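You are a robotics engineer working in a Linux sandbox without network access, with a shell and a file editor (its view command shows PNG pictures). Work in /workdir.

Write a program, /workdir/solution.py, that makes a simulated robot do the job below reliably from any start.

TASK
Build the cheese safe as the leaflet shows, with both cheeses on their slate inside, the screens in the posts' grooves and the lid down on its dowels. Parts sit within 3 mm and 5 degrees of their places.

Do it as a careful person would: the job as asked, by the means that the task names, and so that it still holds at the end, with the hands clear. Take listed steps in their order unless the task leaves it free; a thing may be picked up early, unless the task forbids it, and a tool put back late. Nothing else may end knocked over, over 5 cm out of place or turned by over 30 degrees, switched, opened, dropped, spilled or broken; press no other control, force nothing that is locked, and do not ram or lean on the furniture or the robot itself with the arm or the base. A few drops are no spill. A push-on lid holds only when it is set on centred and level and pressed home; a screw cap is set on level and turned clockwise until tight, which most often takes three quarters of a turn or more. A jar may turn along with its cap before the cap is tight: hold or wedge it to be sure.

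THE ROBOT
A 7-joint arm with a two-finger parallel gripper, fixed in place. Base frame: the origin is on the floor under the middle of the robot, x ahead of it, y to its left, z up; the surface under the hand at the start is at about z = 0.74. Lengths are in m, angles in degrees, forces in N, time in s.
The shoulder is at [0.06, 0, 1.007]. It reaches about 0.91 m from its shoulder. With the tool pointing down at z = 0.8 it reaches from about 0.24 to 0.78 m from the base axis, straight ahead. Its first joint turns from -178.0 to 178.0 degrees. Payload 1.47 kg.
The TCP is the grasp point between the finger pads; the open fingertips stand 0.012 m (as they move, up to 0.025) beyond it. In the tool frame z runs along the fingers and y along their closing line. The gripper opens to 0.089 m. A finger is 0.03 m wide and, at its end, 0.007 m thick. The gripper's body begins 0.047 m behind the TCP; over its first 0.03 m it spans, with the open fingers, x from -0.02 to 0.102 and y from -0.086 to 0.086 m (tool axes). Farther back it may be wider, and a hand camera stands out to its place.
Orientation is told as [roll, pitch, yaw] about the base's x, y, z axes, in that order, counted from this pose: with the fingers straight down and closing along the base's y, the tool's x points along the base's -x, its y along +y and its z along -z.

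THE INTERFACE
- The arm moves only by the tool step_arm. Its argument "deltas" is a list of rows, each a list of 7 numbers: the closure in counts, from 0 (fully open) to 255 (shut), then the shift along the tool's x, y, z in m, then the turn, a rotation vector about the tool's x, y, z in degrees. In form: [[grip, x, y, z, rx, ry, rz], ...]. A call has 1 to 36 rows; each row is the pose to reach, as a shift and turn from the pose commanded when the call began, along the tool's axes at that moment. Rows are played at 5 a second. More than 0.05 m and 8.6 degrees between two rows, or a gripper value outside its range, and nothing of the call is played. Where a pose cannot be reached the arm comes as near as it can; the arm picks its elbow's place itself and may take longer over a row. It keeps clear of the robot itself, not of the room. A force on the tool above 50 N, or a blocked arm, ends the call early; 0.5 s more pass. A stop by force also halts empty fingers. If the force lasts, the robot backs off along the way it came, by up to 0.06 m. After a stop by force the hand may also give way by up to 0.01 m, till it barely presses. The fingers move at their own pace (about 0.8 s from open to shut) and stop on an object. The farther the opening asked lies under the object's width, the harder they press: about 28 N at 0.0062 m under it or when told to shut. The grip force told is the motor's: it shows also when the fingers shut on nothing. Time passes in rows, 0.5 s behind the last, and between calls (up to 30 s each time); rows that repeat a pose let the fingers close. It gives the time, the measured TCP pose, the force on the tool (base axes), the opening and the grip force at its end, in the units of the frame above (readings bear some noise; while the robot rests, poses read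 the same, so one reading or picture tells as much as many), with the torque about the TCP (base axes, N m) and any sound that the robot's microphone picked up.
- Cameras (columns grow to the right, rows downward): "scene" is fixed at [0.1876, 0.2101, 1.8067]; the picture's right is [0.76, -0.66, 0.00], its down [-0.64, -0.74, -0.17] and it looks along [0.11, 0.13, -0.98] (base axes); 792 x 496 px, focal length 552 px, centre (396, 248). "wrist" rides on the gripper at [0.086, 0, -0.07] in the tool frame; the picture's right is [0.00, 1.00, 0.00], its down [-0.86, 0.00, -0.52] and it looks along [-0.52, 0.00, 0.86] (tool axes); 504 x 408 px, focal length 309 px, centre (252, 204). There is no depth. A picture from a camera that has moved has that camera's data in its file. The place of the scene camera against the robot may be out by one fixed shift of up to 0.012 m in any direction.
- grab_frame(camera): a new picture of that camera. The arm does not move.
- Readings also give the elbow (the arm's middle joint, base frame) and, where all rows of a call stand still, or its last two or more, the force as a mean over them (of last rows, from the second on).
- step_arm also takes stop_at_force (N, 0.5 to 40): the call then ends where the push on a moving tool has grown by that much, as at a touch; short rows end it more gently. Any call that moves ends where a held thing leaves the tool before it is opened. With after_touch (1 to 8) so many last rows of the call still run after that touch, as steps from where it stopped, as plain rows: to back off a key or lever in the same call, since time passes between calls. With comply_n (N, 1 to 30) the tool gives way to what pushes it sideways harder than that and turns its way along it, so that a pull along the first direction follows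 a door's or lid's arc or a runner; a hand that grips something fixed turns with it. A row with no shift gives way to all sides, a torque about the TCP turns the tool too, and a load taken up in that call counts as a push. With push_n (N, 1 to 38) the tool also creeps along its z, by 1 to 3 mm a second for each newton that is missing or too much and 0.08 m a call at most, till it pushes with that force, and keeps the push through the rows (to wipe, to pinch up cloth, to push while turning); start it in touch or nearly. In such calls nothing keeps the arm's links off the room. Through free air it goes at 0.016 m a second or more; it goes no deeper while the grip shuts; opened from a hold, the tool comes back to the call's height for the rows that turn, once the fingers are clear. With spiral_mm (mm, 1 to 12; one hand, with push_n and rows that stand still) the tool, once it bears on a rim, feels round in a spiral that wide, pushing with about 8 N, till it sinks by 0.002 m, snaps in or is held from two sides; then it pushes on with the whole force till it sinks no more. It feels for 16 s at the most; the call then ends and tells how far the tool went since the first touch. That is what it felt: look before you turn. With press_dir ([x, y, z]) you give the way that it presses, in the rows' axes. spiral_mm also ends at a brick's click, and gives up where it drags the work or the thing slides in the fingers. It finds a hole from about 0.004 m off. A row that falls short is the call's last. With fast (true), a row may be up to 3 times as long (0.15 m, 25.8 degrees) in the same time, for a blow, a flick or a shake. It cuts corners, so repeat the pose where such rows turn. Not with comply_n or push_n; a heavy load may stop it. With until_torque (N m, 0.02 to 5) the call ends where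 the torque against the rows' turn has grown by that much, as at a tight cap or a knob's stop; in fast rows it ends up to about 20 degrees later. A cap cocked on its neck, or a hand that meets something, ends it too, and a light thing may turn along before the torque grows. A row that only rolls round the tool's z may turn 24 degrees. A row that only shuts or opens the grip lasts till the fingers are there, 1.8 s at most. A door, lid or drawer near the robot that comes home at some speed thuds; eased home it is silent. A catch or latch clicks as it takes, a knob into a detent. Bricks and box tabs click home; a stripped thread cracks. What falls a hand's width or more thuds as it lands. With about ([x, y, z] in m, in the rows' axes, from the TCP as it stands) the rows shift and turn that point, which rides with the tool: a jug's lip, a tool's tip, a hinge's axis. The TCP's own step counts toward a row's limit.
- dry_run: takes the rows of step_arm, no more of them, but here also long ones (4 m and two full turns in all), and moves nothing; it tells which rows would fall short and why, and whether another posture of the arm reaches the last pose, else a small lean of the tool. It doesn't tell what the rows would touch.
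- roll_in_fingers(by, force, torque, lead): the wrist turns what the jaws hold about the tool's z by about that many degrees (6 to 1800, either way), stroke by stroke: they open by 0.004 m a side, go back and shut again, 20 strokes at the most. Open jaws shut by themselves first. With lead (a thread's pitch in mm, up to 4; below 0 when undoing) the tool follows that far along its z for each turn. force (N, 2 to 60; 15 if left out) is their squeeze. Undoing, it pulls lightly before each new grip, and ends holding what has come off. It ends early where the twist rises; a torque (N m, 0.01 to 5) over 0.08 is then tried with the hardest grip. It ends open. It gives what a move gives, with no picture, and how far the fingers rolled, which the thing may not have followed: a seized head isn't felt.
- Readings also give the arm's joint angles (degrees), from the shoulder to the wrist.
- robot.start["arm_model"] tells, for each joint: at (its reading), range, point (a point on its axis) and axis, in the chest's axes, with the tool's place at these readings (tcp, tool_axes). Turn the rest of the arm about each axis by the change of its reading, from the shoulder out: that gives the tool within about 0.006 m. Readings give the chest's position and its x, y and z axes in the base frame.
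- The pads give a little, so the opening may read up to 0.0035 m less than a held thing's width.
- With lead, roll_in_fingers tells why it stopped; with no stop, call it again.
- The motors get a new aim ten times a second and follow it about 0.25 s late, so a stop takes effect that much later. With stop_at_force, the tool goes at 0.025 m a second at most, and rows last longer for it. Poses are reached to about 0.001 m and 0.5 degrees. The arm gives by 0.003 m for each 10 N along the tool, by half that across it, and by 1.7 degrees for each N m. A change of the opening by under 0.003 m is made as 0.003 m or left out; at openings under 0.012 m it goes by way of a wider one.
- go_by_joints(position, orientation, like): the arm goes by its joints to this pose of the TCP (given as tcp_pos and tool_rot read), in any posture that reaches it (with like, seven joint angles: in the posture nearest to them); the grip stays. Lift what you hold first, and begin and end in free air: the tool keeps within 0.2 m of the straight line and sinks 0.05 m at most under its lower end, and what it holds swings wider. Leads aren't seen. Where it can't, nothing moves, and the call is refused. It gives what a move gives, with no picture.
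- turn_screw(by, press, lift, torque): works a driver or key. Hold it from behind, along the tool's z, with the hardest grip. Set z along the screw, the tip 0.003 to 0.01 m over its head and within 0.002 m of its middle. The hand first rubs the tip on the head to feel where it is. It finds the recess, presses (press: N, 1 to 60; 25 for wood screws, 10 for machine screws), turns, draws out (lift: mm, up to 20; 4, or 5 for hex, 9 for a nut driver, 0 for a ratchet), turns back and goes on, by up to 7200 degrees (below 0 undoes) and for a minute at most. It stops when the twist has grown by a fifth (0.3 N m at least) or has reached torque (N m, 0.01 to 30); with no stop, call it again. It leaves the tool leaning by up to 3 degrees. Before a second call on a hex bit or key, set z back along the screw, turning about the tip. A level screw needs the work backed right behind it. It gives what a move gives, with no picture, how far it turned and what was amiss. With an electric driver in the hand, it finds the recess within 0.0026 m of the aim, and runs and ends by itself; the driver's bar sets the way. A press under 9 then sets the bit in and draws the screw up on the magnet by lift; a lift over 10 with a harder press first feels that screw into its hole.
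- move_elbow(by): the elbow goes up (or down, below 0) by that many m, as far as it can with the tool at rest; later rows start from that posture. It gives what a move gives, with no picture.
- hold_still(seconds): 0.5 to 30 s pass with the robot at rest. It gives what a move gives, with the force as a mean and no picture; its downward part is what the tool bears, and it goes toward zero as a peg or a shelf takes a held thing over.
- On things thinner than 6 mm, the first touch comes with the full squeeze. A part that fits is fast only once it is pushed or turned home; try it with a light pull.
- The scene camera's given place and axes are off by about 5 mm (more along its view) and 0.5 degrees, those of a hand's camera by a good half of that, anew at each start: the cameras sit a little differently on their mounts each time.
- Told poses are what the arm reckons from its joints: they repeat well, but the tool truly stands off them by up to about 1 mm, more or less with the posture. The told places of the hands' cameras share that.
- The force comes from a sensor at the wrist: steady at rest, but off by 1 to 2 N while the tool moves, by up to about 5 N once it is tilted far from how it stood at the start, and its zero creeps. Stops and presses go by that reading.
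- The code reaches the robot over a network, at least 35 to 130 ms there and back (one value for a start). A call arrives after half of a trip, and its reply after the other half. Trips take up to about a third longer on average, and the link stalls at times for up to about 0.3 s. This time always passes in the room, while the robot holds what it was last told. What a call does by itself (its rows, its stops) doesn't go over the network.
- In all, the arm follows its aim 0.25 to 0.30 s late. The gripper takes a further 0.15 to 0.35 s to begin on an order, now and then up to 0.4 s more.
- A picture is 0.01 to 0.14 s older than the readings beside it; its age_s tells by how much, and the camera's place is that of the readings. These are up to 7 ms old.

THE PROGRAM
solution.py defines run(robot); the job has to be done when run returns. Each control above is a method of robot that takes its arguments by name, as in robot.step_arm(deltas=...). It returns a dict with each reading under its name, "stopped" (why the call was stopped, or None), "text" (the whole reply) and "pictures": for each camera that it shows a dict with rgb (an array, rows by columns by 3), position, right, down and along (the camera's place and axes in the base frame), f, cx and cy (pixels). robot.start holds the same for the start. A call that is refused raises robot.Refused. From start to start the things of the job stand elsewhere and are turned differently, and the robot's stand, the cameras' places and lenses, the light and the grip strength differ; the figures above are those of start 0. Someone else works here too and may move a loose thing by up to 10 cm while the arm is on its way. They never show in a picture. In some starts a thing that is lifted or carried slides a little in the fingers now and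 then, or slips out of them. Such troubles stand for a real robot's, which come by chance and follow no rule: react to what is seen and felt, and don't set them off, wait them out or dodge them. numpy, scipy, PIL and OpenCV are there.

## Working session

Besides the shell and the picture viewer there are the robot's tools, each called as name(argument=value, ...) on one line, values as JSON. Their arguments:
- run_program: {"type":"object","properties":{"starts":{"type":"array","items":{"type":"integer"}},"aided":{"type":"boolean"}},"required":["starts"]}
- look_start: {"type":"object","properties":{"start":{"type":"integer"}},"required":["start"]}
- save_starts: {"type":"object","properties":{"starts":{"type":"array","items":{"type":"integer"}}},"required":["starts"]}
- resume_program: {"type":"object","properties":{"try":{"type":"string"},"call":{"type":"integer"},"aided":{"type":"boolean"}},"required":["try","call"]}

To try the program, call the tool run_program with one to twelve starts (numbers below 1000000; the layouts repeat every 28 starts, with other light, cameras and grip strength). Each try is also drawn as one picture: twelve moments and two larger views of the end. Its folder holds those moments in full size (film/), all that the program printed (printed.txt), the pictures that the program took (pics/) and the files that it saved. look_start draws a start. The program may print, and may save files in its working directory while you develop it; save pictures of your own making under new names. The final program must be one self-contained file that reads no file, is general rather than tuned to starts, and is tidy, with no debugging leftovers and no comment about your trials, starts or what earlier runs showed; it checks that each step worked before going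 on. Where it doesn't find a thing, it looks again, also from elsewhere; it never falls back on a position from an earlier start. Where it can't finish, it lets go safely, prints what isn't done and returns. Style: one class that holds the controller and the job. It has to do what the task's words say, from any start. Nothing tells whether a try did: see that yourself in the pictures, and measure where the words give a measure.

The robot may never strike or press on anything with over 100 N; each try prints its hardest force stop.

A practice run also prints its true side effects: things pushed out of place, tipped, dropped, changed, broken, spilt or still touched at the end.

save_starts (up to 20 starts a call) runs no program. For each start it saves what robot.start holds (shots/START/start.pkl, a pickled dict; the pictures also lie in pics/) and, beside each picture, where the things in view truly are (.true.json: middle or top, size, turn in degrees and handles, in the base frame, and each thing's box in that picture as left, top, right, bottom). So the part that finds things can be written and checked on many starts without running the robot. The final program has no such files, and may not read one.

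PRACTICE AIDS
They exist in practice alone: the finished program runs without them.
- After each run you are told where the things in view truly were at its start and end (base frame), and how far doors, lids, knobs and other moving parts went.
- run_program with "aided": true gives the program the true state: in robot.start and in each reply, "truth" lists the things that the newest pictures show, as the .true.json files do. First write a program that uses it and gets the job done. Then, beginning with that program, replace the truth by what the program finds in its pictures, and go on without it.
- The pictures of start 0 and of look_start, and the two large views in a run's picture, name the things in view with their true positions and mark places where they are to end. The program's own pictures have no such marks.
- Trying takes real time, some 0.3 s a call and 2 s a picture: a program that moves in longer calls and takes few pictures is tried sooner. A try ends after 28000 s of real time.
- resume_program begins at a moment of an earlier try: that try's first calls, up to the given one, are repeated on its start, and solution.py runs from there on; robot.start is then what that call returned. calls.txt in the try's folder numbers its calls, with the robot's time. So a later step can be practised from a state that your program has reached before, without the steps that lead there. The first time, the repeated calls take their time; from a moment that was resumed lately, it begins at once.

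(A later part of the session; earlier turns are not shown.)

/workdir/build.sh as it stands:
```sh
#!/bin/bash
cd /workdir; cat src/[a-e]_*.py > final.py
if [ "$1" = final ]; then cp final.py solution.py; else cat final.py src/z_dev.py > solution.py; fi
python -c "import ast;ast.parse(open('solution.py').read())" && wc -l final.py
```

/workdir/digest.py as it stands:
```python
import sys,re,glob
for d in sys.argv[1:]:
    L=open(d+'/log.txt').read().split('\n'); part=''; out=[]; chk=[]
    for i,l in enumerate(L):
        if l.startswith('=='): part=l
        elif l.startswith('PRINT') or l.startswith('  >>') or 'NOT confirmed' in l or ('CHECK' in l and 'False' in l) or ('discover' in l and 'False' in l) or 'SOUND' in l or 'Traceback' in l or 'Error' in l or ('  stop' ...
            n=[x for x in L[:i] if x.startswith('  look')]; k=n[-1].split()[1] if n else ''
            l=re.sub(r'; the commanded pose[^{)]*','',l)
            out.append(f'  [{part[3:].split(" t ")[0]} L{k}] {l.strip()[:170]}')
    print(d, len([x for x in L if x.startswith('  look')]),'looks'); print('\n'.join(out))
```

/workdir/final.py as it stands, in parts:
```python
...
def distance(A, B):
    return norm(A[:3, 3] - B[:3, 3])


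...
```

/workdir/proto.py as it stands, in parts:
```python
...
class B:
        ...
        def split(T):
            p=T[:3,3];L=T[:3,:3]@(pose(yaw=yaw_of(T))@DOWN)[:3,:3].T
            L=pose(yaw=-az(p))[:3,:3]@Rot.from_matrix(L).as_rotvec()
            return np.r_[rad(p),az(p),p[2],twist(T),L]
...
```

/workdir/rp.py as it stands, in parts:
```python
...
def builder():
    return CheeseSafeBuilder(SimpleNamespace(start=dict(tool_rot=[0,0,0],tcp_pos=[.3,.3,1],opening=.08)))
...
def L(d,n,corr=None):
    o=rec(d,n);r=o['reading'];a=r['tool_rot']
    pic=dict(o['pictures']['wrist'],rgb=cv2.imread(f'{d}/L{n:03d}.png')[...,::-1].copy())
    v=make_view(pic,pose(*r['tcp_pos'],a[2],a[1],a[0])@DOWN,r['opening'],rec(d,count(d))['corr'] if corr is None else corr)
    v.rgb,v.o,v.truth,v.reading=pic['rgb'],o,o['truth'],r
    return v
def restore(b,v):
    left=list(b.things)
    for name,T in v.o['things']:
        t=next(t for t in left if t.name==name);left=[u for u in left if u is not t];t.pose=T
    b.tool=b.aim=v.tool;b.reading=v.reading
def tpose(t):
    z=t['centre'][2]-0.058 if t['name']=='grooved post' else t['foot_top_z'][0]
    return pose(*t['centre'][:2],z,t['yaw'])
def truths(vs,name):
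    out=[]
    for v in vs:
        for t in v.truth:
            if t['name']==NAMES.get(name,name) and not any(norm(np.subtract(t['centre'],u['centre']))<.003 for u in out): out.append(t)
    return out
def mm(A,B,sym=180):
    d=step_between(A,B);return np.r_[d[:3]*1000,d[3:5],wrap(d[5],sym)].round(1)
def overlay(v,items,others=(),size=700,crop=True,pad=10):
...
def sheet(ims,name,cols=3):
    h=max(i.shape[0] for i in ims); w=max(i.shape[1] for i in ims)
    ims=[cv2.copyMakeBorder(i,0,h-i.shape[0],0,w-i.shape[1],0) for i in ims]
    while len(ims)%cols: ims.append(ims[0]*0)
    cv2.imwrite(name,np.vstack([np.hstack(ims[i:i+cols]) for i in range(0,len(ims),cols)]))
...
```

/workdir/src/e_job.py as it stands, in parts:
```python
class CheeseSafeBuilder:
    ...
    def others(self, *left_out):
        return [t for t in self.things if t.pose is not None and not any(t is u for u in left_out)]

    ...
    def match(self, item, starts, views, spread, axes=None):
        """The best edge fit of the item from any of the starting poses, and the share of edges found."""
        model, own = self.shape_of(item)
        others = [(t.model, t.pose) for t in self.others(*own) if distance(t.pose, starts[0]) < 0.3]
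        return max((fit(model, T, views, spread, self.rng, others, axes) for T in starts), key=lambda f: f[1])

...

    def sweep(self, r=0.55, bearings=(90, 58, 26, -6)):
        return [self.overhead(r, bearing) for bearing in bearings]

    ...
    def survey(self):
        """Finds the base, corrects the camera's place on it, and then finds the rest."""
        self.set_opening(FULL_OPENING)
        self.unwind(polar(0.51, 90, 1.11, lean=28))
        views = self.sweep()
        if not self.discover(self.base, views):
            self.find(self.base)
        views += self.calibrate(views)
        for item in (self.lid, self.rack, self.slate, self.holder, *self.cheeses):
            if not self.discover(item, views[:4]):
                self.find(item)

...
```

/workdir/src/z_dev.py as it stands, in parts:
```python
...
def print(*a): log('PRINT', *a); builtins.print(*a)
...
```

```bash
cd /workdir && grep -v elbow runs/017_start8/log.txt | sed -n '/look 45 /,/look 58 /p' | cut -c1-200
```

```text
  look 45 call 144 t=262.9 z=0.838 r=0.471 tw=-34 tilt=0 J3=-49 open=0.068 gf=0.0
    match square cheese q=0.27 moved [ 5.1 -1.4  0.2  0.   0.  -0.3] | vs truth [12.1  1.4 -0.2] yaw 13.0 tilt 0
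    NOT confirmed square cheese [0.79]
  >> recover square cheese
  >> find square cheese
  look 46 call 147 t=267.6 z=1.112 r=0.430 tw=0 tilt=28 J3=-16 open=0.068 gf=0.0
    match square cheese q=0.74 moved [-1.6 -1.   0.   0.   0.   0.2] | vs truth [ 0.5 -0.  -0.4] yaw -0.3 tilt 0
    discover square cheese True ([0.443, -0.253, 0.74], 169)
  grasp tilt 0 effort 0.02 seat 1.34 stretch 0.383
  look 47 call 149 t=270.9 z=0.838 r=0.457 tw=-22 tilt=0 J3=-29 open=0.068 gf=0.1
    match square cheese q=0.87 moved [ 0.5 -0.4  0.1  0.   0.   0.7] | vs truth [ 0.1  0.5 -0.3] yaw 0.4 tilt 0
  look 48 call 152 t=275.0 z=0.768 r=0.457 tw=-23 tilt=0 J3=-24 open=0.068 gf=0.0
    match square cheese q=0.86 moved [ 0.1  0.3  0.4  0.   0.  -0.1] | vs truth [-0.   0.2 -0. ] yaw 0.4 tilt 0
  grip 0.0402 -> 0.0419 3.8 F [-0.3, 0.2, -0.3]
  look 49 call 158 t=285.1 z=0.879 r=0.439 tw=-70 tilt=0 J3=-3 open=0.0419 gf=4.4
    match square cheese q=0.87 moved [-1.1  0.5  0.1 -0.   1.3 -0.1] | vs truth [-0.7  0.4  0.5] yaw 0.5 tilt 0
    match square cheese q=0.87 moved [-1.   0.5  4.1 -0.   1.3 -0.1] | vs truth [-0.7  0.3  0.5] yaw 0.6 tilt 0
    match base q=0.90 moved [0.8 0.4 0.  0.  0.  0.1] | vs truth [ 0.1 -0.   0. ] yaw -0.1 tilt 0
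    HELD square cheese True [ -1.8  -0.  -27.6] tilt 1.2 foot z 0.1119 T [-0.05, -0.02, 0.0]
  look 50 call 161 t=289.6 z=0.806 r=0.438 tw=-70 tilt=1 J3=-3 open=0.0419 gf=4.3
    match square cheese q=0.82 moved [-0.1 -0.   0.4 -0.1  0.2 -0. ] | vs truth [0.1 0.8 0.3] yaw -0.1 tilt 2
    match square cheese q=0.82 moved [-0.1 -0.   4.4 -0.1  0.1 -0. ] | vs truth [0.1 0.8 0.3] yaw -0.1 tilt 2
    match base q=0.88 moved [ 0.6 -0.2  0.   0.   0.   0. ] | vs truth [-0.2 -0.6  0. ] yaw -0.1 tilt 0
    HELD square cheese True [ -1.9  -0.1 -27.2] tilt 1.4 foot z 0.0387 T [-0.03, -0.07, 0.0]
  stop stopped in row 2: the force on the tool changed by as much as was asked; the commanded pose now lies on the row's line, as far along as the tool got {'stop_at_force': 3} short [ 0.7 -0.1  8.5 -
  let go; in base [38.6  0.1 27. ]
  grip 0.0680 -> 0.0685 0.0 F [-0.5, 0.3, -0.2]
  look 51 call 166 t=295.7 z=0.865 r=0.438 tw=-70 tilt=1 J3=-2 open=0.0685 gf=0.0
    match base q=0.92 moved [-1.7  0.   0.   0.   0.  -0.1] | vs truth [-0.1  1.   0. ] yaw -0.2 tilt 0
    match square cheese q=0.84 moved [ 3.5  0.4 -0.   0.   0.   0. ] | vs truth [ 0.  -0.4 -0.4] yaw -0.1 tilt 0
  CHECK square cheese False [ 3.5  0.4 -0.   0.   0.   0. ]
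  grasp tilt 0 effort 1.43 seat 1.34 stretch 0.364
  look 52 call 168 t=297.1 z=0.862 r=0.438 tw=-70 tilt=0 J3=-2 open=0.0685 gf=0.1
    match base q=0.94 moved [-0.1  0.1  0.   0.   0.   0. ] | vs truth [0.  1.2 0. ] yaw -0.1 tilt 0
    match square cheese q=0.91 moved [-0.7 -0.2  1.3  0.   0.   0.1] | vs truth [-0.1  0.5  0.9] yaw 0.0 tilt 0
  grip 0.0402 -> 0.0416 6.0 F [-0.6, 0.1, 0.1]
  look 53 call 174 t=306.2 z=0.877 r=0.439 tw=-70 tilt=0 J3=-2 open=0.0416 gf=6.2
    match square cheese q=0.84 moved [-0.2 -0.3  0.2 -0.   0.6 -0.3] | vs truth [-0.4  0.8 -0.2] yaw -0.3 tilt 0
    match square cheese q=0.84 moved [-0.1 -0.3  4.1 -0.   0.5 -0.3] | vs truth [-0.4  0.8 -0.3] yaw -0.3 tilt 0
    match base q=0.92 moved [-0.1 -0.   0.   0.   0.  -0. ] | vs truth [-0.   1.3  0. ] yaw -0.1 tilt 0
    HELD square cheese True [  0.1  -0.2 -25.8] tilt 0.6 foot z 0.1112 T [0.02, -0.07, 0.0]
  look 54 call 177 t=310.6 z=0.803 r=0.440 tw=-70 tilt=1 J3=-1 open=0.0416 gf=5.8
    match square cheese q=0.81 moved [-0.1 -0.2  0.1 -0.1 -0.1 -0. ] | vs truth [-0.   0.4  0.3] yaw -0.3 tilt 1
    match square cheese q=0.81 moved [-0.  -0.2  4.  -0.1 -0.2 -0. ] | vs truth [-0.   0.4  0.2] yaw -0.3 tilt 1
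    match base q=0.90 moved [-0.5 -0.3  0.   0.   0.   0. ] | vs truth [-0.3  1.8  0. ] yaw -0.1 tilt 0
    HELD square cheese True [ -0.1  -0.4 -25.8] tilt 0.6 foot z 0.0377 T [-0.03, -0.04, 0.01]
  stop stopped in row 2: the force on the tool changed by as much as was asked; the commanded pose now lies on the row's line, as far along as the tool got {'stop_at_force': 3} short [-0.  -0.5  7.2  
  let go; in base [38.   0.5 25.7]
  grip 0.0680 -> 0.0685 0.0 F [-0.5, 0.0, -0.2]
  look 55 call 182 t=316.7 z=0.863 r=0.439 tw=-70 tilt=1 J3=-1 open=0.0685 gf=0.0
    match base q=0.92 moved [ 1.1  0.2  0.   0.   0.  -0.1] | vs truth [-0.2  0.8  0. ] yaw -0.2 tilt 0
    match square cheese q=0.84 moved [ 0.3  0.4 -0.   0.   0.   0.5] | vs truth [-0.9 -0.5 -0.4] yaw 0.3 tilt 0
  CHECK square cheese True [ 0.3  0.4 -0.   0.   0.   0.5]
== short screen t 316.7 call 182
  grasp tilt 0 effort 0.04 seat 0.03 stretch 0.550
  look 56 call 184 t=321.2 z=0.921 r=0.618 tw=-35 tilt=0 J3=14 open=0.0224 gf=0.1
    match screen rack q=0.92 moved [-0.7 -0.6  0.8  0.   0.   0.1] | vs truth [0.2 0.5 0.8] yaw 0.1 tilt 0
    match short screen q=0.90 moved [-0.3 -0.5  0.1 -0.1  0.  -0. ] | vs truth [ 0.1  0.6 -0.2] yaw 0.1 tilt 0
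  grip 0.0000 -> 0.0056 26.8 F [-0.4, 0.0, 0.3]
  look 57 call 191 t=334.2 z=1.016 r=0.493 tw=34 tilt=0 J3=-0 open=0.0056 gf=27.2
    match short screen q=0.92 moved [-0.2  0.4  0.1 -0.   0.   0. ] | vs truth [ 0.5  0.5 -0.1] yaw -0.1 tilt 0
    match short screen q=0.93 moved [-0.2  0.4  4.1 -0.   0.   0. ] | vs truth [ 0.5  0.5 -0.2] yaw -0.2 tilt 0
    match base q=0.94 moved [0.2 0.4 0.  0.  0.  0. ] | vs truth [0.2 0.5 0. ] yaw -0.2 tilt 0
    HELD short screen True [  -0.3    0.1 -102.7] tilt 0.2 foot z 0.1732 T [-0.04, -0.09, 0.01]
  look 58 call 194 t=336.7 z=0.996 r=0.494 tw=34 tilt=0 J3=-0 open=0.0056 gf=26.2
```

```bash
cd /workdir && sed -i 's/bearings=(90, 58, 26, -6)/bearings=(92, 62, 32, 2, -28)/; s/self.unwind(polar(0.51, 90, 1.11, lean=28))/self.unwind(polar(0.51, 92, 1.11, lean=28))/; s/self.discover(item, views\[:4\])/self.discover(item, views[:5])/' src/e_job.py && sed -i "/_wrap('keep_elbow_up'/d" src/z_dev.py && ./build.sh
```

```text
1147 final.py
```

run_program(starts=[11,12,13,14,15,16,17,18,19,20,21,22], aided=true)

```text
start 11: the program ran to its end; ended at 379 s after 215 calls; force stops 0; side effects: none; picture: runs/018_start11/film.png
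truly, at the start (base frame, m): cheese safe base middle [0.351, 0.339, 0.75], turned -123.0 degrees; grooved post middle [0.061, 0.526, 0.818], turned -50.0 degrees; grooved post middle [0.098, 0.482, 0.818], turned -50.0 degrees; grooved post middle [0.135, 0.437, 0.818], turned -50.0 degrees; grooved post middle [0.173, 0.393, 0.818], turned -50.0 degrees; short screen middle [0.179, 0.526, 0.805], turned -39.0 degrees; short screen middle [0.204, 0.557, 0.805], turned -39.0 degrees; long screen middle [0.229, 0.588, 0.805], turned -39.0 degrees; long screen middle [0.254, 0.619, 0.805], turned -39.0 degrees; cheese slate middle [0.452, 0.112, 0.775], turned -43.0 degrees; round cheese middle [0.567, 0.05, 0.755], turned 64.0 degrees; square cheese middle [0.729, 0.131, 0.753], turned 78.0 degrees; cheese safe lid middle [0.62, 0.274, 0.762], turned -36.0 degrees; cheese safe leaflet middle [0.63, 0.567, 0.873], turned -37.0 degrees; screen holder middle [0.216, 0.572, 0.754], turned -39.0 degrees; post holder middle [0.117, 0.459, 0.75], turned -50.0 degrees
truly, at the end (base frame, m): cheese safe base middle [0.351, 0.339, 0.75], turned -123.0 degrees; grooved post middle [0.25, 0.302, 0.818], turned -33.0 degrees; grooved post middle [0.36, 0.232, 0.818], turned -123.0 degrees; grooved post middle [0.342, 0.445, 0.818], turned -33.0 degrees; grooved post middle [0.451, 0.375, 0.818], turned -33.0 degrees; short screen middle [0.179, 0.526, 0.805], turned -39.0 degrees; short screen middle [0.204, 0.557, 0.805], turned -39.0 degrees; long screen middle [0.229, 0.588, 0.805], turned -39.0 degrees; long screen middle [0.254, 0.619, 0.805], turned -39.0 degrees; cheese slate middle [0.352, 0.339, 0.795], turned -123.0 degrees; round cheese middle [0.372, 0.372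, 0.781], turned 134.0 degrees; square cheese middle [0.536, 0.245, 0.762], turned 49.0 degrees; cheese safe lid middle [0.62, 0.274, 0.762], turned -36.0 degrees
square cheese: the arm was stopped (stopped in row 17: the held thing left the tool; the commanded pose is now the measured one); trying again
Stopped: the square cheese is nowhere to be seen.
Not in place: square cheese, short screen, short screen, long screen, long screen, lid

start 12: the program ran to its end; ended at 532 s after 293 calls; force stops 0; side effects: none; picture: runs/018_start12/film.png
truly, at the start (base frame, m): cheese safe base middle [0.384, 0.402, 0.75], turned 25.0 degrees; grooved post middle [0.011, 0.616, 0.818], turned -35.0 degrees; grooved post middle [0.058, 0.583, 0.818], turned -35.0 degrees; grooved post middle [0.106, 0.549, 0.818], turned -35.0 degrees; grooved post middle [0.153, 0.516, 0.818], turned -35.0 degrees; short screen middle [0.154, 0.633, 0.805], turned -52.0 degrees; short screen middle [0.186, 0.657, 0.805], turned -52.0 degrees; long screen middle [0.217, 0.682, 0.805], turned -52.0 degrees; long screen middle [0.249, 0.706, 0.805], turned -52.0 degrees; cheese slate middle [0.455, 0.107, 0.775], turned -59.0 degrees; round cheese middle [0.496, -0.022, 0.755], turned 128.0 degrees; square cheese middle [0.632, 0.06, 0.753], turned -50.0 degrees; cheese safe lid middle [0.577, 0.219, 0.762], turned -46.0 degrees; post holder middle [0.082, 0.566, 0.75], turned -35.0 degrees; screen holder middle [0.201, 0.669, 0.754], turned -52.0 degrees
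truly, at the end (base frame, m): cheese safe base middle [0.384, 0.402, 0.75], turned 25.0 degrees; grooved post middle [0.334, 0.308, 0.818], turned -65.0 degrees; grooved post middle [0.28, 0.426, 0.818], turned -65.0 degrees; grooved post middle [0.489, 0.378, 0.818], turned -66.0 degrees; grooved post middle [0.435, 0.496, 0.818], turned -156.0 degrees; cheese safe lid middle [0.385, 0.402, 0.897], turned 25.0 degrees; cheese safe leaflet middle [0.561, 0.625, 0.873], turned -40.0 degrees; screen holder middle [0.201, 0.669, 0.754], turned -52.0 degrees; post holder middle [0.082, 0.566, 0.75], turned -35.0 degrees
short screen: it doesn't go home; trying again
The cheese safe is built.

start 13: the program ran to its end; ended at 499 s after 287 calls; force stops 0; side effects: none; picture: runs/018_start13/film.png
truly, at the start (base frame, m): cheese safe base middle [0.446, 0.39, 0.75], turned 75.0 degrees; grooved post middle [0.108, 0.568, 0.818], turned -53.0 degrees; grooved post middle [0.142, 0.521, 0.818], turned -53.0 degrees; grooved post middle [0.177, 0.475, 0.818], turned -53.0 degrees; grooved post middle [0.212, 0.428, 0.818], turned -53.0 degrees; short screen middle [0.244, 0.567, 0.805], turned -55.0 degrees; short screen middle [0.276, 0.59, 0.805], turned -55.0 degrees; long screen middle [0.309, 0.613, 0.805], turned -55.0 degrees; long screen middle [0.342, 0.636, 0.805], turned -55.0 degrees; cheese slate middle [0.426, 0.091, 0.775], turned 130.0 degrees; round cheese middle [0.287, 0.2, 0.755], turned -165.0 degrees; square cheese middle [0.591, -0.019, 0.753], turned -69.0 degrees; cheese safe lid middle [0.653, 0.189, 0.762], turned -31.0 degrees; post holder middle [0.16, 0.498, 0.75], turned -53.0 degrees; screen holder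 middle [0.293, 0.601, 0.754], turned -55.0 degrees
truly, at the end (base frame, m): cheese safe base middle [0.447, 0.39, 0.75], turned 76.0 degrees; grooved post middle [0.363, 0.324, 0.818], turned -15.0 degrees; grooved post middle [0.489, 0.292, 0.818], turned -104.0 degrees; grooved post middle [0.405, 0.489, 0.818], turned -104.0 degrees; grooved post middle [0.531, 0.457, 0.818], turned -16.0 degrees; short screen middle [0.426, 0.308, 0.817], turned 166.0 degrees; cheese slate middle [0.447, 0.39, 0.795], turned 76.0 degrees; cheese safe lid middle [0.446, 0.391, 0.897], turned -105.0 degrees; cheese safe leaflet middle [0.705, 0.516, 0.873], turned -46.0 degrees; screen holder middle [0.292, 0.601, 0.754], turned -55.0 degrees; post holder middle [0.16, 0.498, 0.75], turned -53.0 degrees
The cheese safe is built.

start 14: the program ran to its end; ended at 456 s after 288 calls; force stops 0; side effects: none; picture: runs/018_start14/film.png
truly, at the start (base frame, m): cheese safe base middle [0.366, 0.494, 0.75], turned 33.0 degrees; grooved post middle [-0.084, 0.595, 0.818], turned -40.0 degrees; grooved post middle [-0.04, 0.557, 0.818], turned -40.0 degrees; grooved post middle [0.004, 0.52, 0.818], turned -40.0 degrees; grooved post middle [0.048, 0.482, 0.818], turned -40.0 degrees; short screen middle [0.131, 0.651, 0.805], turned -51.0 degrees; short screen middle [0.162, 0.676, 0.805], turned -51.0 degrees; long screen middle [0.193, 0.701, 0.805], turned -51.0 degrees; long screen middle [0.225, 0.726, 0.805], turned -51.0 degrees; cheese slate middle [0.407, 0.152, 0.775], turned -35.0 degrees; round cheese middle [0.548, 0.084, 0.755], turned 26.0 degrees; square cheese middle [0.512, 0.207, 0.753], turned 174.0 degrees; cheese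 safe lid middle [0.607, 0.311, 0.762], turned -44.0 degrees
truly, at the end (base frame, m): cheese safe base middle [0.366, 0.494, 0.75], turned 33.0 degrees; grooved post middle [0.331, 0.393, 0.818], turned -57.0 degrees; grooved post middle [0.259, 0.501, 0.818], turned -57.0 degrees; grooved post middle [0.473, 0.486, 0.818], turned -56.0 degrees; grooved post middle [0.401, 0.595, 0.818], turned -57.0 degrees; short screen middle [0.131, 0.651, 0.805], turned -51.0 degrees; short screen middle [0.162, 0.676, 0.805], turned -51.0 degrees; long screen middle [0.193, 0.701, 0.805], turned -51.0 degrees; long screen middle [0.225, 0.726, 0.805], turned -51.0 degrees; cheese slate middle [0.366, 0.494, 0.795], turned 34.0 degrees; round cheese middle [0.335, 0.473, 0.781], turned -1.0 degrees; square cheese middle [0.396, 0.514, 0.779], turned -147.0 degrees; cheese safe lid middle [0.607, 0.311, 0.762], turned -44.0 degrees; cheese safe leaflet middle [0.579, 0.656, 0.873], turned -38.0 degrees; screen holder middle [0.178, 0.688, 0.754], turned -51.0 degrees
Stopped: the square cheese won't go into its place.
Not in place: square cheese, short screen, short screen, long screen, long screen, lid

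start 15: the program ran to its end; ended at 438 s after 251 calls; force stops 0; side effects: none; picture: runs/018_start15/film.png
truly, at the start (base frame, m): cheese safe base middle [0.381, 0.318, 0.75], turned -121.0 degrees; grooved post middle [0.053, 0.537, 0.818], turned -31.0 degrees; grooved post middle [0.103, 0.507, 0.818], turned -31.0 degrees; grooved post middle [0.153, 0.477, 0.818], turned -31.0 degrees; grooved post middle [0.202, 0.447, 0.818], turned -31.0 degrees; short screen middle [0.266, 0.554, 0.805], turned -33.0 degrees; short screen middle [0.287, 0.588, 0.805], turned -33.0 degrees; long screen middle [0.309, 0.621, 0.805], turned -33.0 degrees; long screen middle [0.331, 0.655, 0.805], turned -33.0 degrees; cheese slate middle [0.529, 0.125, 0.775], turned -72.0 degrees; round cheese middle [0.495, -0.015, 0.755], turned 159.0 degrees; square cheese middle [0.613, 0.028, 0.753], turned 65.0 degrees; cheese safe lid middle [0.757, 0.209, 0.762], turned 57.0 degrees; post holder middle [0.128, 0.492, 0.75], turned -31.0 degrees; screen holder middle [0.298, 0.605, 0.754], turned -33.0 degrees
truly, at the end (base frame, m): cheese safe base middle [0.381, 0.318, 0.75], turned -121.0 degrees; grooved post middle [0.282, 0.278, 0.818], turned -30.0 degrees; grooved post middle [0.393, 0.212, 0.818], turned -30.0 degrees; grooved post middle [0.368, 0.425, 0.818], turned -31.0 degrees; grooved post middle [0.48, 0.358, 0.818], turned 59.0 degrees; cheese safe lid middle [0.381, 0.318, 0.897], turned 59.0 degrees; screen holder middle [0.298, 0.605, 0.754], turned -33.0 degrees; post holder middle [0.128, 0.492, 0.75], turned -31.0 degrees; cheese safe leaflet middle [0.667, 0.597, 0.873], turned -47.0 degrees
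The cheese safe is built.

start 16: the program ran to its end; ended at 441 s after 253 calls; force stops 0; side effects: none; picture: runs/018_start16/film.png
truly, at the start (base frame, m): cheese safe base middle [0.416, 0.263, 0.75], turned 15.0 degrees; grooved post middle [0.248, 0.566, 0.818], turned -92.0 degrees; grooved post middle [0.245, 0.508, 0.818], turned -92.0 degrees; grooved post middle [0.243, 0.45, 0.818], turned -92.0 degrees; grooved post middle [0.241, 0.392, 0.818], turned -92.0 degrees; short screen middle [0.384, 0.502, 0.805], turned -72.0 degrees; short screen middle [0.422, 0.515, 0.805], turned -72.0 degrees; long screen middle [0.46, 0.527, 0.805], turned -72.0 degrees; long screen middle [0.498, 0.539, 0.805], turned -72.0 degrees; cheese slate middle [0.508, 0.039, 0.775], turned 6.0 degrees; round cheese middle [0.416, -0.124, 0.755], turned 70.0 degrees; square cheese middle [0.547, -0.122, 0.753], turned 147.0 degrees; cheese safe lid middle [0.757, 0.051, 0.762], turned 10.0 degrees; screen holder middle [0.441, 0.521, 0.754], turned -72.0 degrees; cheese safe leaflet middle [0.725, 0.398, 0.873], turned -67.0 degrees; post holder middle [0.244, 0.479, 0.75], turned -92.0 degrees
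truly, at the end (base frame, m): cheese safe base middle [0.416, 0.263, 0.75], turned 15.0 degrees; grooved post middle [0.351, 0.178, 0.818], turned -165.0 degrees; grooved post middle [0.317, 0.303, 0.818], turned -165.0 degrees; grooved post middle [0.515, 0.223, 0.818], turned -165.0 degrees; grooved post middle [0.481, 0.348, 0.818], turned -164.0 degrees; short screen middle [0.334, 0.24, 0.817], turned -75.0 degrees; long screen middle [0.434, 0.2, 0.817], turned -165.0 degrees; cheese slate middle [0.416, 0.263, 0.795], turned 15.0 degrees; round cheese middle [0.381, 0.253, 0.781], turned 93.0 degrees; square cheese middle [0.452, 0.272, 0.779], turned -165.0 degrees; cheese safe lid middle [0.416, 0.263, 0.897], turned 15.0 degrees; screen holder middle [0.441, 0.521, 0.754], turned -72.0 degrees; cheese safe leaflet middle [0.725, 0.398, 0.873], turned -67.0 degrees; post holder middle [0.244, 0.479, 0.75], turned -92.0 degrees
truly, parts that move: string drawer slides from 0 (shut) to 273 (open) mm: 0 at the start, 0 to 0 on the way, 0 at the end
The cheese safe is built.

start 17: the program ran to its end; ended at 450 s after 249 calls; force stops 0; side effects: none; picture: runs/018_start17/film.png
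truly, at the start (base frame, m): cheese safe base middle [0.239, 0.426, 0.75], turned 151.0 degrees; grooved post middle [-0.022, 0.647, 0.818], turned -38.0 degrees; grooved post middle [0.024, 0.612, 0.818], turned -38.0 degrees; grooved post middle [0.07, 0.576, 0.818], turned -38.0 degrees; grooved post middle [0.116, 0.541, 0.818], turned -38.0 degrees; short screen middle [0.182, 0.627, 0.805], turned -30.0 degrees; short screen middle [0.202, 0.662, 0.805], turned -30.0 degrees; long screen middle [0.222, 0.696, 0.805], turned -30.0 degrees; long screen middle [0.242, 0.731, 0.805], turned -30.0 degrees; cheese slate middle [0.45, 0.29, 0.775], turned -23.0 degrees; round cheese middle [0.578, 0.334, 0.755], turned -58.0 degrees; square cheese middle [0.598, 0.175, 0.753], turned -58.0 degrees; cheese safe lid middle [0.476, 0.554, 0.762], turned 157.0 degrees; post holder middle [0.047, 0.594, 0.75], turned -38.0 degrees; screen holder middle [0.212, 0.679, 0.754], turned -30.0 degrees
truly, at the end (base frame, m): cheese safe base middle [0.239, 0.426, 0.75], turned 151.0 degrees; grooved post middle [0.281, 0.328, 0.818], turned -29.0 degrees; grooved post middle [0.133, 0.41, 0.818], turned -28.0 degrees; grooved post middle [0.344, 0.441, 0.818], turned -29.0 degrees; short screen middle [0.313, 0.385, 0.817], turned -119.0 degrees; cheese safe lid middle [0.239, 0.426, 0.897], turned 151.0 degrees; post holder middle [0.047, 0.594, 0.75], turned -38.0 degrees; screen holder middle [0.219, 0.691, 0.754], turned -30.0 degrees
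The cheese safe is built.

start 18: the program ran to its end; ended at 545 s after 342 calls; force stops 0; side effects: none; picture: runs/018_start18/film.png
truly, at the start (base frame, m): cheese safe base middle [0.351, 0.382, 0.75], turned -129.0 degrees; grooved post middle [0.081, 0.629, 0.818], turned -78.0 degrees; grooved post middle [0.094, 0.573, 0.818], turned -78.0 degrees; grooved post middle [0.106, 0.516, 0.818], turned -78.0 degrees; grooved post middle [0.118, 0.46, 0.818], turned -78.0 degrees; short screen middle [0.241, 0.62, 0.805], turned -56.0 degrees; short screen middle [0.274, 0.643, 0.805], turned -56.0 degrees; long screen middle [0.307, 0.665, 0.805], turned -56.0 degrees; long screen middle [0.341, 0.688, 0.805], turned -56.0 degrees; cheese slate middle [0.387, 0.105, 0.775], turned -79.0 degrees; round cheese middle [0.391, -0.042, 0.755], turned 121.0 degrees; square cheese middle [0.485, -0.013, 0.753], turned -40.0 degrees; cheese safe lid middle [0.649, 0.215, 0.762], turned -54.0 degrees; post holder middle [0.1, 0.545, 0.75], turned -78.0 degrees; screen holder middle [0.291, 0.654, 0.754], turned -56.0 degrees
truly, at the end (base frame, m): cheese safe base middle [0.351, 0.382, 0.75], turned -129.0 degrees; grooved post middle [0.347, 0.276, 0.818], turned -130.0 degrees; grooved post middle [0.247, 0.358, 0.818], turned -130.0 degrees; grooved post middle [0.456, 0.407, 0.818], turned -129.0 degrees; grooved post middle [0.355, 0.49, 0.818], turned -129.0 degrees; cheese safe lid middle [0.352, 0.383, 0.897], turned 51.0 degrees; screen holder middle [0.29, 0.654, 0.754], turned -56.0 degrees; cheese safe leaflet middle [0.583, 0.636, 0.873], turned -58.0 degrees; post holder middle [0.1, 0.544, 0.75], turned -78.0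 degrees
The cheese safe is built.

start 19: the program ran to its end; ended at 467 s after 263 calls; force stops 0; side effects: none; picture: runs/018_start19/film.png
truly, at the start (base frame, m): cheese safe base middle [0.376, 0.391, 0.75], turned 53.0 degrees; grooved post middle [-0.008, 0.482, 0.818], turned -18.0 degrees; grooved post middle [0.047, 0.465, 0.818], turned -18.0 degrees; grooved post middle [0.102, 0.447, 0.818], turned -18.0 degrees; grooved post middle [0.157, 0.429, 0.818], turned -18.0 degrees; short screen middle [0.188, 0.526, 0.805], turned -48.0 degrees; short screen middle [0.218, 0.552, 0.805], turned -48.0 degrees; long screen middle [0.248, 0.579, 0.805], turned -48.0 degrees; long screen middle [0.277, 0.606, 0.805], turned -48.0 degrees; cheese slate middle [0.453, 0.17, 0.775], turned -33.0 degrees; round cheese middle [0.602, 0.132, 0.755], turned -126.0 degrees; square cheese middle [0.565, 0.036, 0.753], turned -134.0 degrees; cheese safe lid middle [0.63, 0.291, 0.762], turned -47.0 degrees; post holder middle [0.075, 0.456, 0.75], turned -18.0 degrees; screen holder middle [0.233, 0.566, 0.754], turned -48.0 degrees
truly, at the end (base frame, m): cheese safe base middle [0.376, 0.391, 0.75], turned 53.0 degrees; grooved post middle [0.272, 0.362, 0.818], turned -37.0 degrees; grooved post middle [0.377, 0.284, 0.818], turned -37.0 degrees; grooved post middle [0.374, 0.498, 0.818], turned -37.0 degrees; cheese safe lid middle [0.376, 0.392, 0.897], turned -127.0 degrees; screen holder middle [0.233, 0.566, 0.754], turned -48.0 degrees; cheese safe leaflet middle [0.543, 0.662, 0.873], turned -29.0 degrees; post holder middle [0.075, 0.456, 0.75], turned -18.0 degrees
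The cheese safe is built.

start 20: the program ran to its end; ended at 418 s after 233 calls; force stops 0; side effects: none; picture: runs/018_start20/film.png
truly, at the start (base frame, m): cheese safe base middle [0.338, 0.505, 0.75], turned 39.0 degrees; grooved post middle [-0.001, 0.525, 0.818], turned -48.0 degrees; grooved post middle [0.037, 0.482, 0.818], turned -48.0 degrees; grooved post middle [0.076, 0.438, 0.818], turned -48.0 degrees; grooved post middle [0.114, 0.395, 0.818], turned -48.0 degrees; short screen middle [0.181, 0.648, 0.805], turned -45.0 degrees; short screen middle [0.209, 0.677, 0.805], turned -45.0 degrees; long screen middle [0.237, 0.705, 0.805], turned -45.0 degrees; long screen middle [0.266, 0.734, 0.805], turned -45.0 degrees; cheese slate middle [0.428, 0.122, 0.775], turned 139.0 degrees; round cheese middle [0.403, 0.345, 0.755], turned 136.0 degrees; square cheese middle [0.249, 0.283, 0.753], turned 55.0 degrees; cheese safe lid middle [0.54, 0.256, 0.762], turned -45.0 degrees; post holder middle [0.057, 0.46, 0.75], turned -48.0 degrees
truly, at the end (base frame, m): cheese safe base middle [0.338, 0.505, 0.75], turned 39.0 degrees; grooved post middle [0.312, 0.401, 0.818], turned -51.0 degrees; grooved post middle [0.231, 0.503, 0.818], turned -52.0 degrees; grooved post middle [0.445, 0.507, 0.818], turned -51.0 degrees; grooved post middle [0.364, 0.609, 0.818], turned -51.0 degrees; short screen middle [0.181, 0.648, 0.805], turned -45.0 degrees; short screen middle [0.209, 0.677, 0.805], turned -45.0 degrees; long screen middle [0.237, 0.705, 0.805], turned -45.0 degrees; long screen middle [0.266, 0.734, 0.805], turned -45.0 degrees; cheese slate middle [0.338, 0.505, 0.795], turned -141.0 degrees; round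 cheese middle [0.309, 0.482, 0.781], turned 98.0 degrees; square cheese middle [0.366, 0.526, 0.779], turned 38.0 degrees; cheese safe lid middle [0.54, 0.256, 0.762], turned -45.0 degrees
square cheese: it slipped out; trying again
Stopped: the square cheese is nowhere to be seen.
Not in place: square cheese, short screen, short screen, long screen, long screen, lid

start 21: the program ran to its end; ended at 477 s after 268 calls; force stops 0; side effects: none; picture: runs/018_start21/film.png
truly, at the start (base frame, m): cheese safe base middle [0.453, 0.357, 0.75], turned 15.0 degrees; grooved post middle [0.168, 0.626, 0.818], turned -51.0 degrees; grooved post middle [0.205, 0.58, 0.818], turned -51.0 degrees; grooved post middle [0.241, 0.535, 0.818], turned -51.0 degrees; grooved post middle [0.277, 0.49, 0.818], turned -51.0 degrees; short screen middle [0.365, 0.552, 0.805], turned -36.0 degrees; short screen middle [0.389, 0.585, 0.805], turned -36.0 degrees; long screen middle [0.412, 0.617, 0.805], turned -36.0 degrees; long screen middle [0.436, 0.649, 0.805], turned -36.0 degrees; cheese slate middle [0.537, 0.147, 0.775], turned -29.0 degrees; round cheese middle [0.594, 0.022, 0.755], turned -20.0 degrees; square cheese middle [0.526, -0.049, 0.753], turned 91.0 degrees; cheese safe lid middle [0.768, 0.202, 0.762], turned -44.0 degrees; post holder middle [0.223, 0.558, 0.75], turned -51.0 degrees; screen holder middle [0.401, 0.601, 0.754], turned -36.0 degrees
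truly, at the end (base frame, m): cheese safe base middle [0.453, 0.357, 0.75], turned 15.0 degrees; grooved post middle [0.388, 0.272, 0.818], turned -74.0 degrees; grooved post middle [0.353, 0.397, 0.818], turned -74.0 degrees; grooved post middle [0.552, 0.317, 0.818], turned -75.0 degrees; grooved post middle [0.518, 0.442, 0.818], turned -165.0 degrees; cheese safe lid middle [0.454, 0.357, 0.897], turned 15.0 degrees; screen holder middle [0.409, 0.612, 0.754], turned -36.0 degrees; cheese safe leaflet middle [0.704, 0.583, 0.873], turned -57.0 degrees; post holder middle [0.223, 0.558, 0.75], turned -51.0 degrees
lid: it has moved; trying again
The cheese safe is built.

start 22: the program ran to its end; ended at 483 s after 268 calls; force stops 0; side effects: none; picture: runs/018_start22/film.png
truly, at the start (base frame, m): cheese safe base middle [0.438, 0.397, 0.75], turned -101.0 degrees; grooved post middle [0.055, 0.543, 0.818], turned -49.0 degrees; grooved post middle [0.092, 0.499, 0.818], turned -49.0 degrees; grooved post middle [0.13, 0.455, 0.818], turned -49.0 degrees; grooved post middle [0.168, 0.411, 0.818], turned -49.0 degrees; short screen middle [0.2, 0.583, 0.805], turned -42.0 degrees; short screen middle [0.227, 0.613, 0.805], turned -42.0 degrees; long screen middle [0.254, 0.643, 0.805], turned -42.0 degrees; long screen middle [0.281, 0.672, 0.805], turned -42.0 degrees; cheese slate middle [0.477, 0.103, 0.775], turned -64.0 degrees; round cheese middle [0.622, 0.037, 0.755], turned -97.0 degrees; square cheese middle [0.733, 0.094, 0.753], turned -71.0 degrees; cheese safe lid middle [0.657, 0.235, 0.762], turned 45.0 degrees
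truly, at the end (base frame, m): cheese safe base middle [0.438, 0.397, 0.75], turned -101.0 degrees; grooved post middle [0.358, 0.325, 0.818], turned -101.0 degrees; grooved post middle [0.486, 0.301, 0.818], turned -101.0 degrees; grooved post middle [0.39, 0.492, 0.818], turned -101.0 degrees; grooved post middle [0.517, 0.468, 0.818], turned -10.0 degrees; short screen middle [0.422, 0.313, 0.817], turned 169.0 degrees; cheese safe lid middle [0.438, 0.397, 0.897], turned 79.0 degrees; cheese safe leaflet middle [0.681, 0.556, 0.873], turned -42.0 degrees; screen holder middle [0.24, 0.628, 0.754], turned -42.0 degrees; post holder middle [0.111, 0.477, 0.75], turned -49.0 degrees
square cheese: it has moved; trying again
The cheese safe is built.
```

```bash
cd /workdir && python digest.py $(ls -dv runs/018_*) | grep -v "NOT confirmed base" | grep -v ">> find" | cut -c1-150
```

```text
runs/018_start11 73 looks
  [square cheese L48] stop stopped in row 17: the held thing left the tool{} short [ -29.7 -151.4   74.1    0.    -0.1    8.6] F [-0.7, -0.1, 0.0] ope
  [square cheese L48] PRINT square cheese: the arm was stopped (stopped in row 17: the held thing left the tool); trying again
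  [square cheese L48] >> recover square cheese
  [square cheese L49] discover square cheese False ([0.481, 0.272, 0.925], -114)
  [square cheese L54] discover square cheese False ([0.481, 0.272, 0.925], -114)
  [square cheese L61] NOT confirmed square cheese [0.76]
  [square cheese L61] >> recover square cheese
  [square cheese L62] discover square cheese False ([0.537, 0.239, 0.74], 82)
  [square cheese L67] discover square cheese False ([0.537, 0.239, 0.74], 82)
  [square cheese L73] discover square cheese False ([0.537, 0.239, 0.74], 82)
  [square cheese L73] PRINT Stopped: the square cheese is nowhere to be seen.
  [square cheese L73] PRINT Not in place: square cheese, short screen, short screen, long screen, long screen, lid
runs/018_start12 86 looks
  [short screen L56] CHECK short screen False [ 0.7  0.6  5.9  0.  -0.2 -0.1]
  [short screen L61] >> work_in short screen
  [short screen L62] stop None {'push_n': 16, 'spiral_mm': 3, 'press_dir': [0.005235963831419578, 0.006981164600572738, 0.9999619232868697]} short [ 0
  [short screen L62] PRINT short screen: it doesn't go home; trying again
  [short screen L64] >> work_in short screen
  [short screen L65] stop None {'push_n': 16, 'spiral_mm': 3, 'press_dir': [0.005235963831419579, -0.0034906035662378133, 0.9999801999887294]} short [
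  [lid L86] PRINT The cheese safe is built.
runs/018_start13 87 looks
  [square cheese L53] CHECK square cheese False [ 0.1 -2.6 -0.   0.   0.   0.1]
  [long screen L72] >> work_in long screen
  [long screen L73] stop None {'push_n': 16, 'spiral_mm': 3, 'press_dir': [-2.168404344971009e-19, 0.0017453283658983088, 0.9999984769132877]} short [
  [lid L87] PRINT The cheese safe is built.
runs/018_start14 85 looks
  [square cheese L53] CHECK square cheese False [ 2.7 -0.2  0.   0.   0.  -0.5]
  [square cheese L58] CHECK square cheese False [ 2.3 -0.3  0.   0.   0.  -0.6]
  [square cheese L63] CHECK square cheese False [ 3.2 -0.4  0.   0.   0.  -0. ]
  [square cheese L68] CHECK square cheese False [ 2.6 -0.2 -0.   0.   0.  -0.3]
  [square cheese L72] CHECK square cheese False [ 2.7  0.2 -0.   0.   0.   0. ]
  [square cheese L77] CHECK square cheese False [ 3.7 -0.4  0.   0.   0.  -0.3]
  [square cheese L81] CHECK square cheese False [ 3.  -0.1 -0.   0.   0.  -0. ]
  [square cheese L85] CHECK square cheese False [ 2.4 -0.4 -0.   0.   0.   0.2]
  [square cheese L85] PRINT Stopped: the square cheese won't go into its place.
  [square cheese L85] PRINT Not in place: square cheese, short screen, short screen, long screen, long screen, lid
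runs/018_start15 73 looks
  [lid L73] PRINT The cheese safe is built.
runs/018_start16 73 looks
  [lid L73] PRINT The cheese safe is built.
runs/018_start17 70 looks
  [long screen L61] >> bring_nearer long screen
  [lid L70] PRINT The cheese safe is built.
runs/018_start18 99 looks
  [round cheese L46] CHECK round cheese False [-2.2  1.7  0.   0.   0.  -0.1]
  [round cheese L51] CHECK round cheese False [-2.5  1.7  0.   0.   0.  -0.1]
  [round cheese L55] CHECK round cheese False [-1.8  1.3  0.   0.   0.  -0. ]
  [square cheese L66] CHECK square cheese False [-3.   0.3  0.   0.   0.  -0.4]
  [lid L99] PRINT The cheese safe is built.
runs/018_start19 77 looks
  [short screen L54] >> work_in short screen
  [short screen L55] stop None {'push_n': 16, 'spiral_mm': 3, 'press_dir': [0.00523596383141958, 0.003490603566237813, 0.9999801999887293]} short [ 1.
  [lid L77] PRINT The cheese safe is built.
runs/018_start20 76 looks
  [square cheese L49] CHECK square cheese False [ 2.6 -0.1  0.   0.   0.  -0.4]
  [square cheese L50] PRINT square cheese: it slipped out; trying again
  [square cheese L50] >> recover square cheese
  [square cheese L51] discover square cheese False ([0.367, 0.527, 0.787], -142)
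  [square cheese L57] NOT confirmed square cheese [0.26]
  [square cheese L57] >> recover square cheese
  [square cheese L58] discover square cheese False ([-0.004, 0.772, 0.74], 134)
  [square cheese L64] NOT confirmed square cheese [0.27]
  [square cheese L64] >> recover square cheese
  [square cheese L65] discover square cheese False ([-0.004, 0.772, 0.74], 43)
  [square cheese L70] discover square cheese False ([-0.004, 0.772, 0.74], 43)
  [square cheese L76] discover square cheese False ([-0.004, 0.772, 0.74], 43)
  [square cheese L76] PRINT Stopped: the square cheese is nowhere to be seen.
  [square cheese L76] PRINT Not in place: square cheese, short screen, short screen, long screen, long screen, lid
runs/018_start21 77 looks
  [long screen L65] >> bring_nearer long screen
  [lid L71] NOT confirmed lid [0.45]
  [lid L71] PRINT lid: it has moved; trying again
  [lid L71] >> recover lid
  [lid L77] PRINT The cheese safe is built.
runs/018_start22 78 looks
  [post L27] NOT confirmed post [0.37]
  [post L27] >> recover post
  [square cheese L47] NOT confirmed square cheese [0.28]
  [square cheese L47] PRINT square cheese: it has moved; trying again
  [square cheese L47] >> recover square cheese
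  [lid L78] PRINT The cheese safe is built.
```

```bash
cd /workdir && sed -n '/== square/,$p' runs/018_start14/log.txt | cut -c1-170 | head -24; echo; sed -n '/== square/,$p' runs/018_start20/log.txt | sed 's/; the commanded pose[^{]*//' | cut -c1-220 | head -22
```

```text
== square cheese t 277.2 call 147
  grasp tilt 0 effort 0.03 seat 0.95 stretch 0.420
  look 48 call 149 t=281.8 z=0.835 r=0.497 tw=33 tilt=0 J3=-22 open=0.0677 gf=0.0
    match square cheese q=0.87 moved [-0.2 -0.4  0.5  0.   0.   1.8] | vs truth [-0.2 -0.5  0.1] yaw -0.3 tilt 0
  look 49 call 152 t=285.7 z=0.765 r=0.496 tw=31 tilt=0 J3=-18 open=0.0677 gf=0.0
    match square cheese q=0.83 moved [-0.4 -0.   0.6  0.   0.  -0.1] | vs truth [-0.1 -0.5  0.2] yaw -0.5 tilt 0
  grip 0.0402 -> 0.0419 4.3 F [-0.7, -0.1, 0.0]
  look 50 call 157 t=294.1 z=0.875 r=0.615 tw=23 tilt=0 J3=-5 open=0.0419 gf=3.8
    match square cheese q=0.82 moved [-0.3 -0.1  0.2 -0.1 -0.5  0.1] | vs truth [0.5 0.6 0.1] yaw -0.4 tilt 0
    match square cheese q=0.82 moved [-0.3 -0.1  4.2 -0.1 -0.7  0.1] | vs truth [0.5 0.6 0.1] yaw -0.4 tilt 0
    match base q=0.78 moved [-1.   0.4  0.   0.   0.  -0.2] | vs truth [-0.8 -0.6  0. ] yaw 0.1 tilt 0
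    HELD square cheese True [ -0.8  -0.1 -24.9] tilt 0.4 foot z 0.1105 T [0.02, -0.09, 0.0]
  look 51 call 160 t=298.6 z=0.802 r=0.613 tw=24 tilt=0 J3=-6 open=0.0419 gf=4.9
    match square cheese q=0.82 moved [ 0.4  0.3  0.3  0.1 -0.6 -0.1] | vs truth [-0.2  0.3  0.4] yaw 0.1 tilt 0
    match square cheese q=0.82 moved [ 0.4  0.3  4.3  0.1 -0.6 -0.1] | vs truth [-0.2  0.3  0.4] yaw 0.1 tilt 0
    match base q=0.84 moved [-1.6 -0.6  0.   0.   0.   0.4] | vs truth [-1.8 -2.   0. ] yaw 0.5 tilt 0
    HELD square cheese True [ -0.4   0.1 -24.5] tilt 1.0 foot z 0.0378 T [0.04, -0.14, 0.0]
  look 52 call 162 t=299.7 z=0.803 r=0.612 tw=23 tilt=1 J3=-6 open=0.0419 gf=4.6
    match square cheese q=0.87 moved [-0.4  0.1 -0.4 -0.   0.2  0.2] | vs truth [ 0.2 -0.2  0.6] yaw -0.3 tilt 1
    match square cheese q=0.87 moved [-0.2  0.2  3.4  0.  -0.1  0.1] | vs truth [ 0.  -0.3  0.4] yaw -0.3 tilt 1
    match base q=0.84 moved [ 0.6  0.2  0.   0.   0.  -0.2] | vs truth [-1.4 -1.5  0. ] yaw 0.3 tilt 0
    HELD square cheese True [ -0.8   0.3 -25. ] tilt 0.7 foot z 0.038 T [0.01, -0.13, 0.0]
  stop stopped in row 2: the force on the tool changed by as much as was asked; the commanded pose now lies on the row's line, as far along as the tool got {'stop_at_forc
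  let go; in base [37.9  0.8 26. ]

== square cheese t 248.3 call 139
  grasp tilt 0 effort 0.00 seat 1.14 stretch 0.265
  look 44 call 142 t=253.0 z=0.837 r=0.341 tw=-2 tilt=0 J3=-25 open=0.0681 gf=0.1
    match square cheese q=0.94 moved [-0.1 -0.4  0.9  0.   0.  -3.1] | vs truth [1.  0.4 0.5] yaw 0.6 tilt 0
  look 45 call 145 t=256.9 z=0.766 r=0.341 tw=1 tilt=0 J3=-25 open=0.0681 gf=0.0
    match square cheese q=0.90 moved [-0.4  0.4  0.4  0.   0.  -0.2] | vs truth [ 1.4  0.1 -0. ] yaw 0.4 tilt 0
  grip 0.0402 -> 0.0422 4.1 F [-0.4, 0.3, -0.1]
  look 46 call 150 t=264.9 z=0.876 r=0.613 tw=21 tilt=0 J3=-23 open=0.0422 gf=3.8
    match square cheese q=0.83 moved [-0.5  0.   0.3 -0.1 -0.6  0.2] | vs truth [ 1.5 -0.3 -0. ] yaw -0.4 tilt 1
    match square cheese q=0.83 moved [-0.5  0.   4.3 -0.1 -0.7  0.1] | vs truth [ 1.5 -0.3 -0. ] yaw -0.4 tilt 1
    match base q=0.89 moved [-0.4  0.3  0.   0.   0.   0. ] | vs truth [0.8 0.1 0. ] yaw -0.5 tilt 0
    HELD square cheese True [ -0.8   1.1 -25.9] tilt 0.6 foot z 0.1104 T [-0.01, -0.03, 0.01]
  look 47 call 153 t=269.1 z=0.804 r=0.612 tw=21 tilt=1 J3=-22 open=0.0422 gf=4.0
    match square cheese q=0.85 moved [ 0.4 -0.  -0.2  0.1 -0.4 -0. ] | vs truth [ 1.3 -0.4  0.4] yaw -0.4 tilt 1
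    match square cheese q=0.83 moved [ 0.5 -0.   3.7  0.1 -0.5 -0. ] | vs truth [ 1.3 -0.4  0.3] yaw -0.4 tilt 1
    match base q=0.79 moved [-2.8 -0.3  0.   0.   0.  -0. ] | vs truth [-1.2 -1.9  0. ] yaw -0.5 tilt 0
    HELD square cheese True [ -0.4   1.1 -26.1] tilt 1.0 foot z 0.0378 T [-0.02, -0.03, 0.01]
  look 48 call 155 t=270.4 z=0.804 r=0.610 tw=21 tilt=1 J3=-22 open=0.0422 gf=4.5
    match square cheese q=0.83 moved [ 0.5  0.1 -0.2  0.  -1.4  0.2] | vs truth [ 0.6  0.1 -0.4] yaw -0.2 tilt 1
    match square cheese q=0.83 moved [ 0.7  0.1  3.6  0.  -1.8  0.2] | vs truth [ 0.5 -0.  -0.6] yaw -0.2 tilt 1
    match base q=0.79 moved [ 0.6  0.   0.   0.   0.  -0.1] | vs truth [-0.7 -1.5  0. ] yaw -0.6 tilt 0
    HELD square cheese True [  0.1   1.2 -26.3] tilt 2.4 foot z 0.038 T [0.01, -0.06, 0.01]
```

```bash
cd /workdir && cat > u6.py <<'E'
from rp import *
ims=[]
for a in sys.argv[1:]:
    d,n,name=a.split(':');n=int(n)
    v=L('runs/'+d,n);b=builder();restore(b,v);it=min((t for t in b.things if t.name.startswith(name)),key=lambda t:distance(t.pose,v.tool))
    T,q=b.match(it,[it.pose],[v],it.play);t=truths([v],it.name);print(a,round(q,2),[mm(tpose(u),T,90) for u in t][:1])
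    ims.append(overlay(v,[(it.model,T)],[(t.model,t.pose) for t in b.others(it)],size=660,crop=False))
sheet(ims,'v/m.png',2)
E
python u6.py 018_start14:50:base 018_start14:51:base 018_start14:53:base 018_start20:47:base; grep -A3 "look 53 " runs/018_start14/log.txt | cut -c1-150
```

```text
018_start14:50:base 0.82 [array([-0.2, -0.1,  0. ,  0. ,  0. ,  0.4])]
018_start14:51:base 0.83 [array([-2.6, -0.7,  0. ,  0. ,  0. ,  0.5])]
018_start14:53:base 0.85 [array([-0.5, -0.2,  0. ,  0. ,  0. ,  0.3])]
018_start20:47:base 0.79 [array([-2.1, -0.7,  0. ,  0. ,  0. , -0.5])]
  look 53 call 167 t=305.7 z=0.861 r=0.613 tw=24 tilt=0 J3=-6 open=0.0683 gf=0.1
    match base q=0.85 moved [ 1.4  0.3  0.   0.   0.  -0. ] | vs truth [-0.3 -0.4  0. ] yaw 0.3 tilt 0
    match square cheese q=0.65 moved [ 2.7 -0.2  0.   0.   0.  -0.5] | vs truth [-0.9 -0.8 -0.4] yaw -0.2 tilt 0
  CHECK square cheese False [ 2.7 -0.2  0.   0.   0.  -0.5]
```

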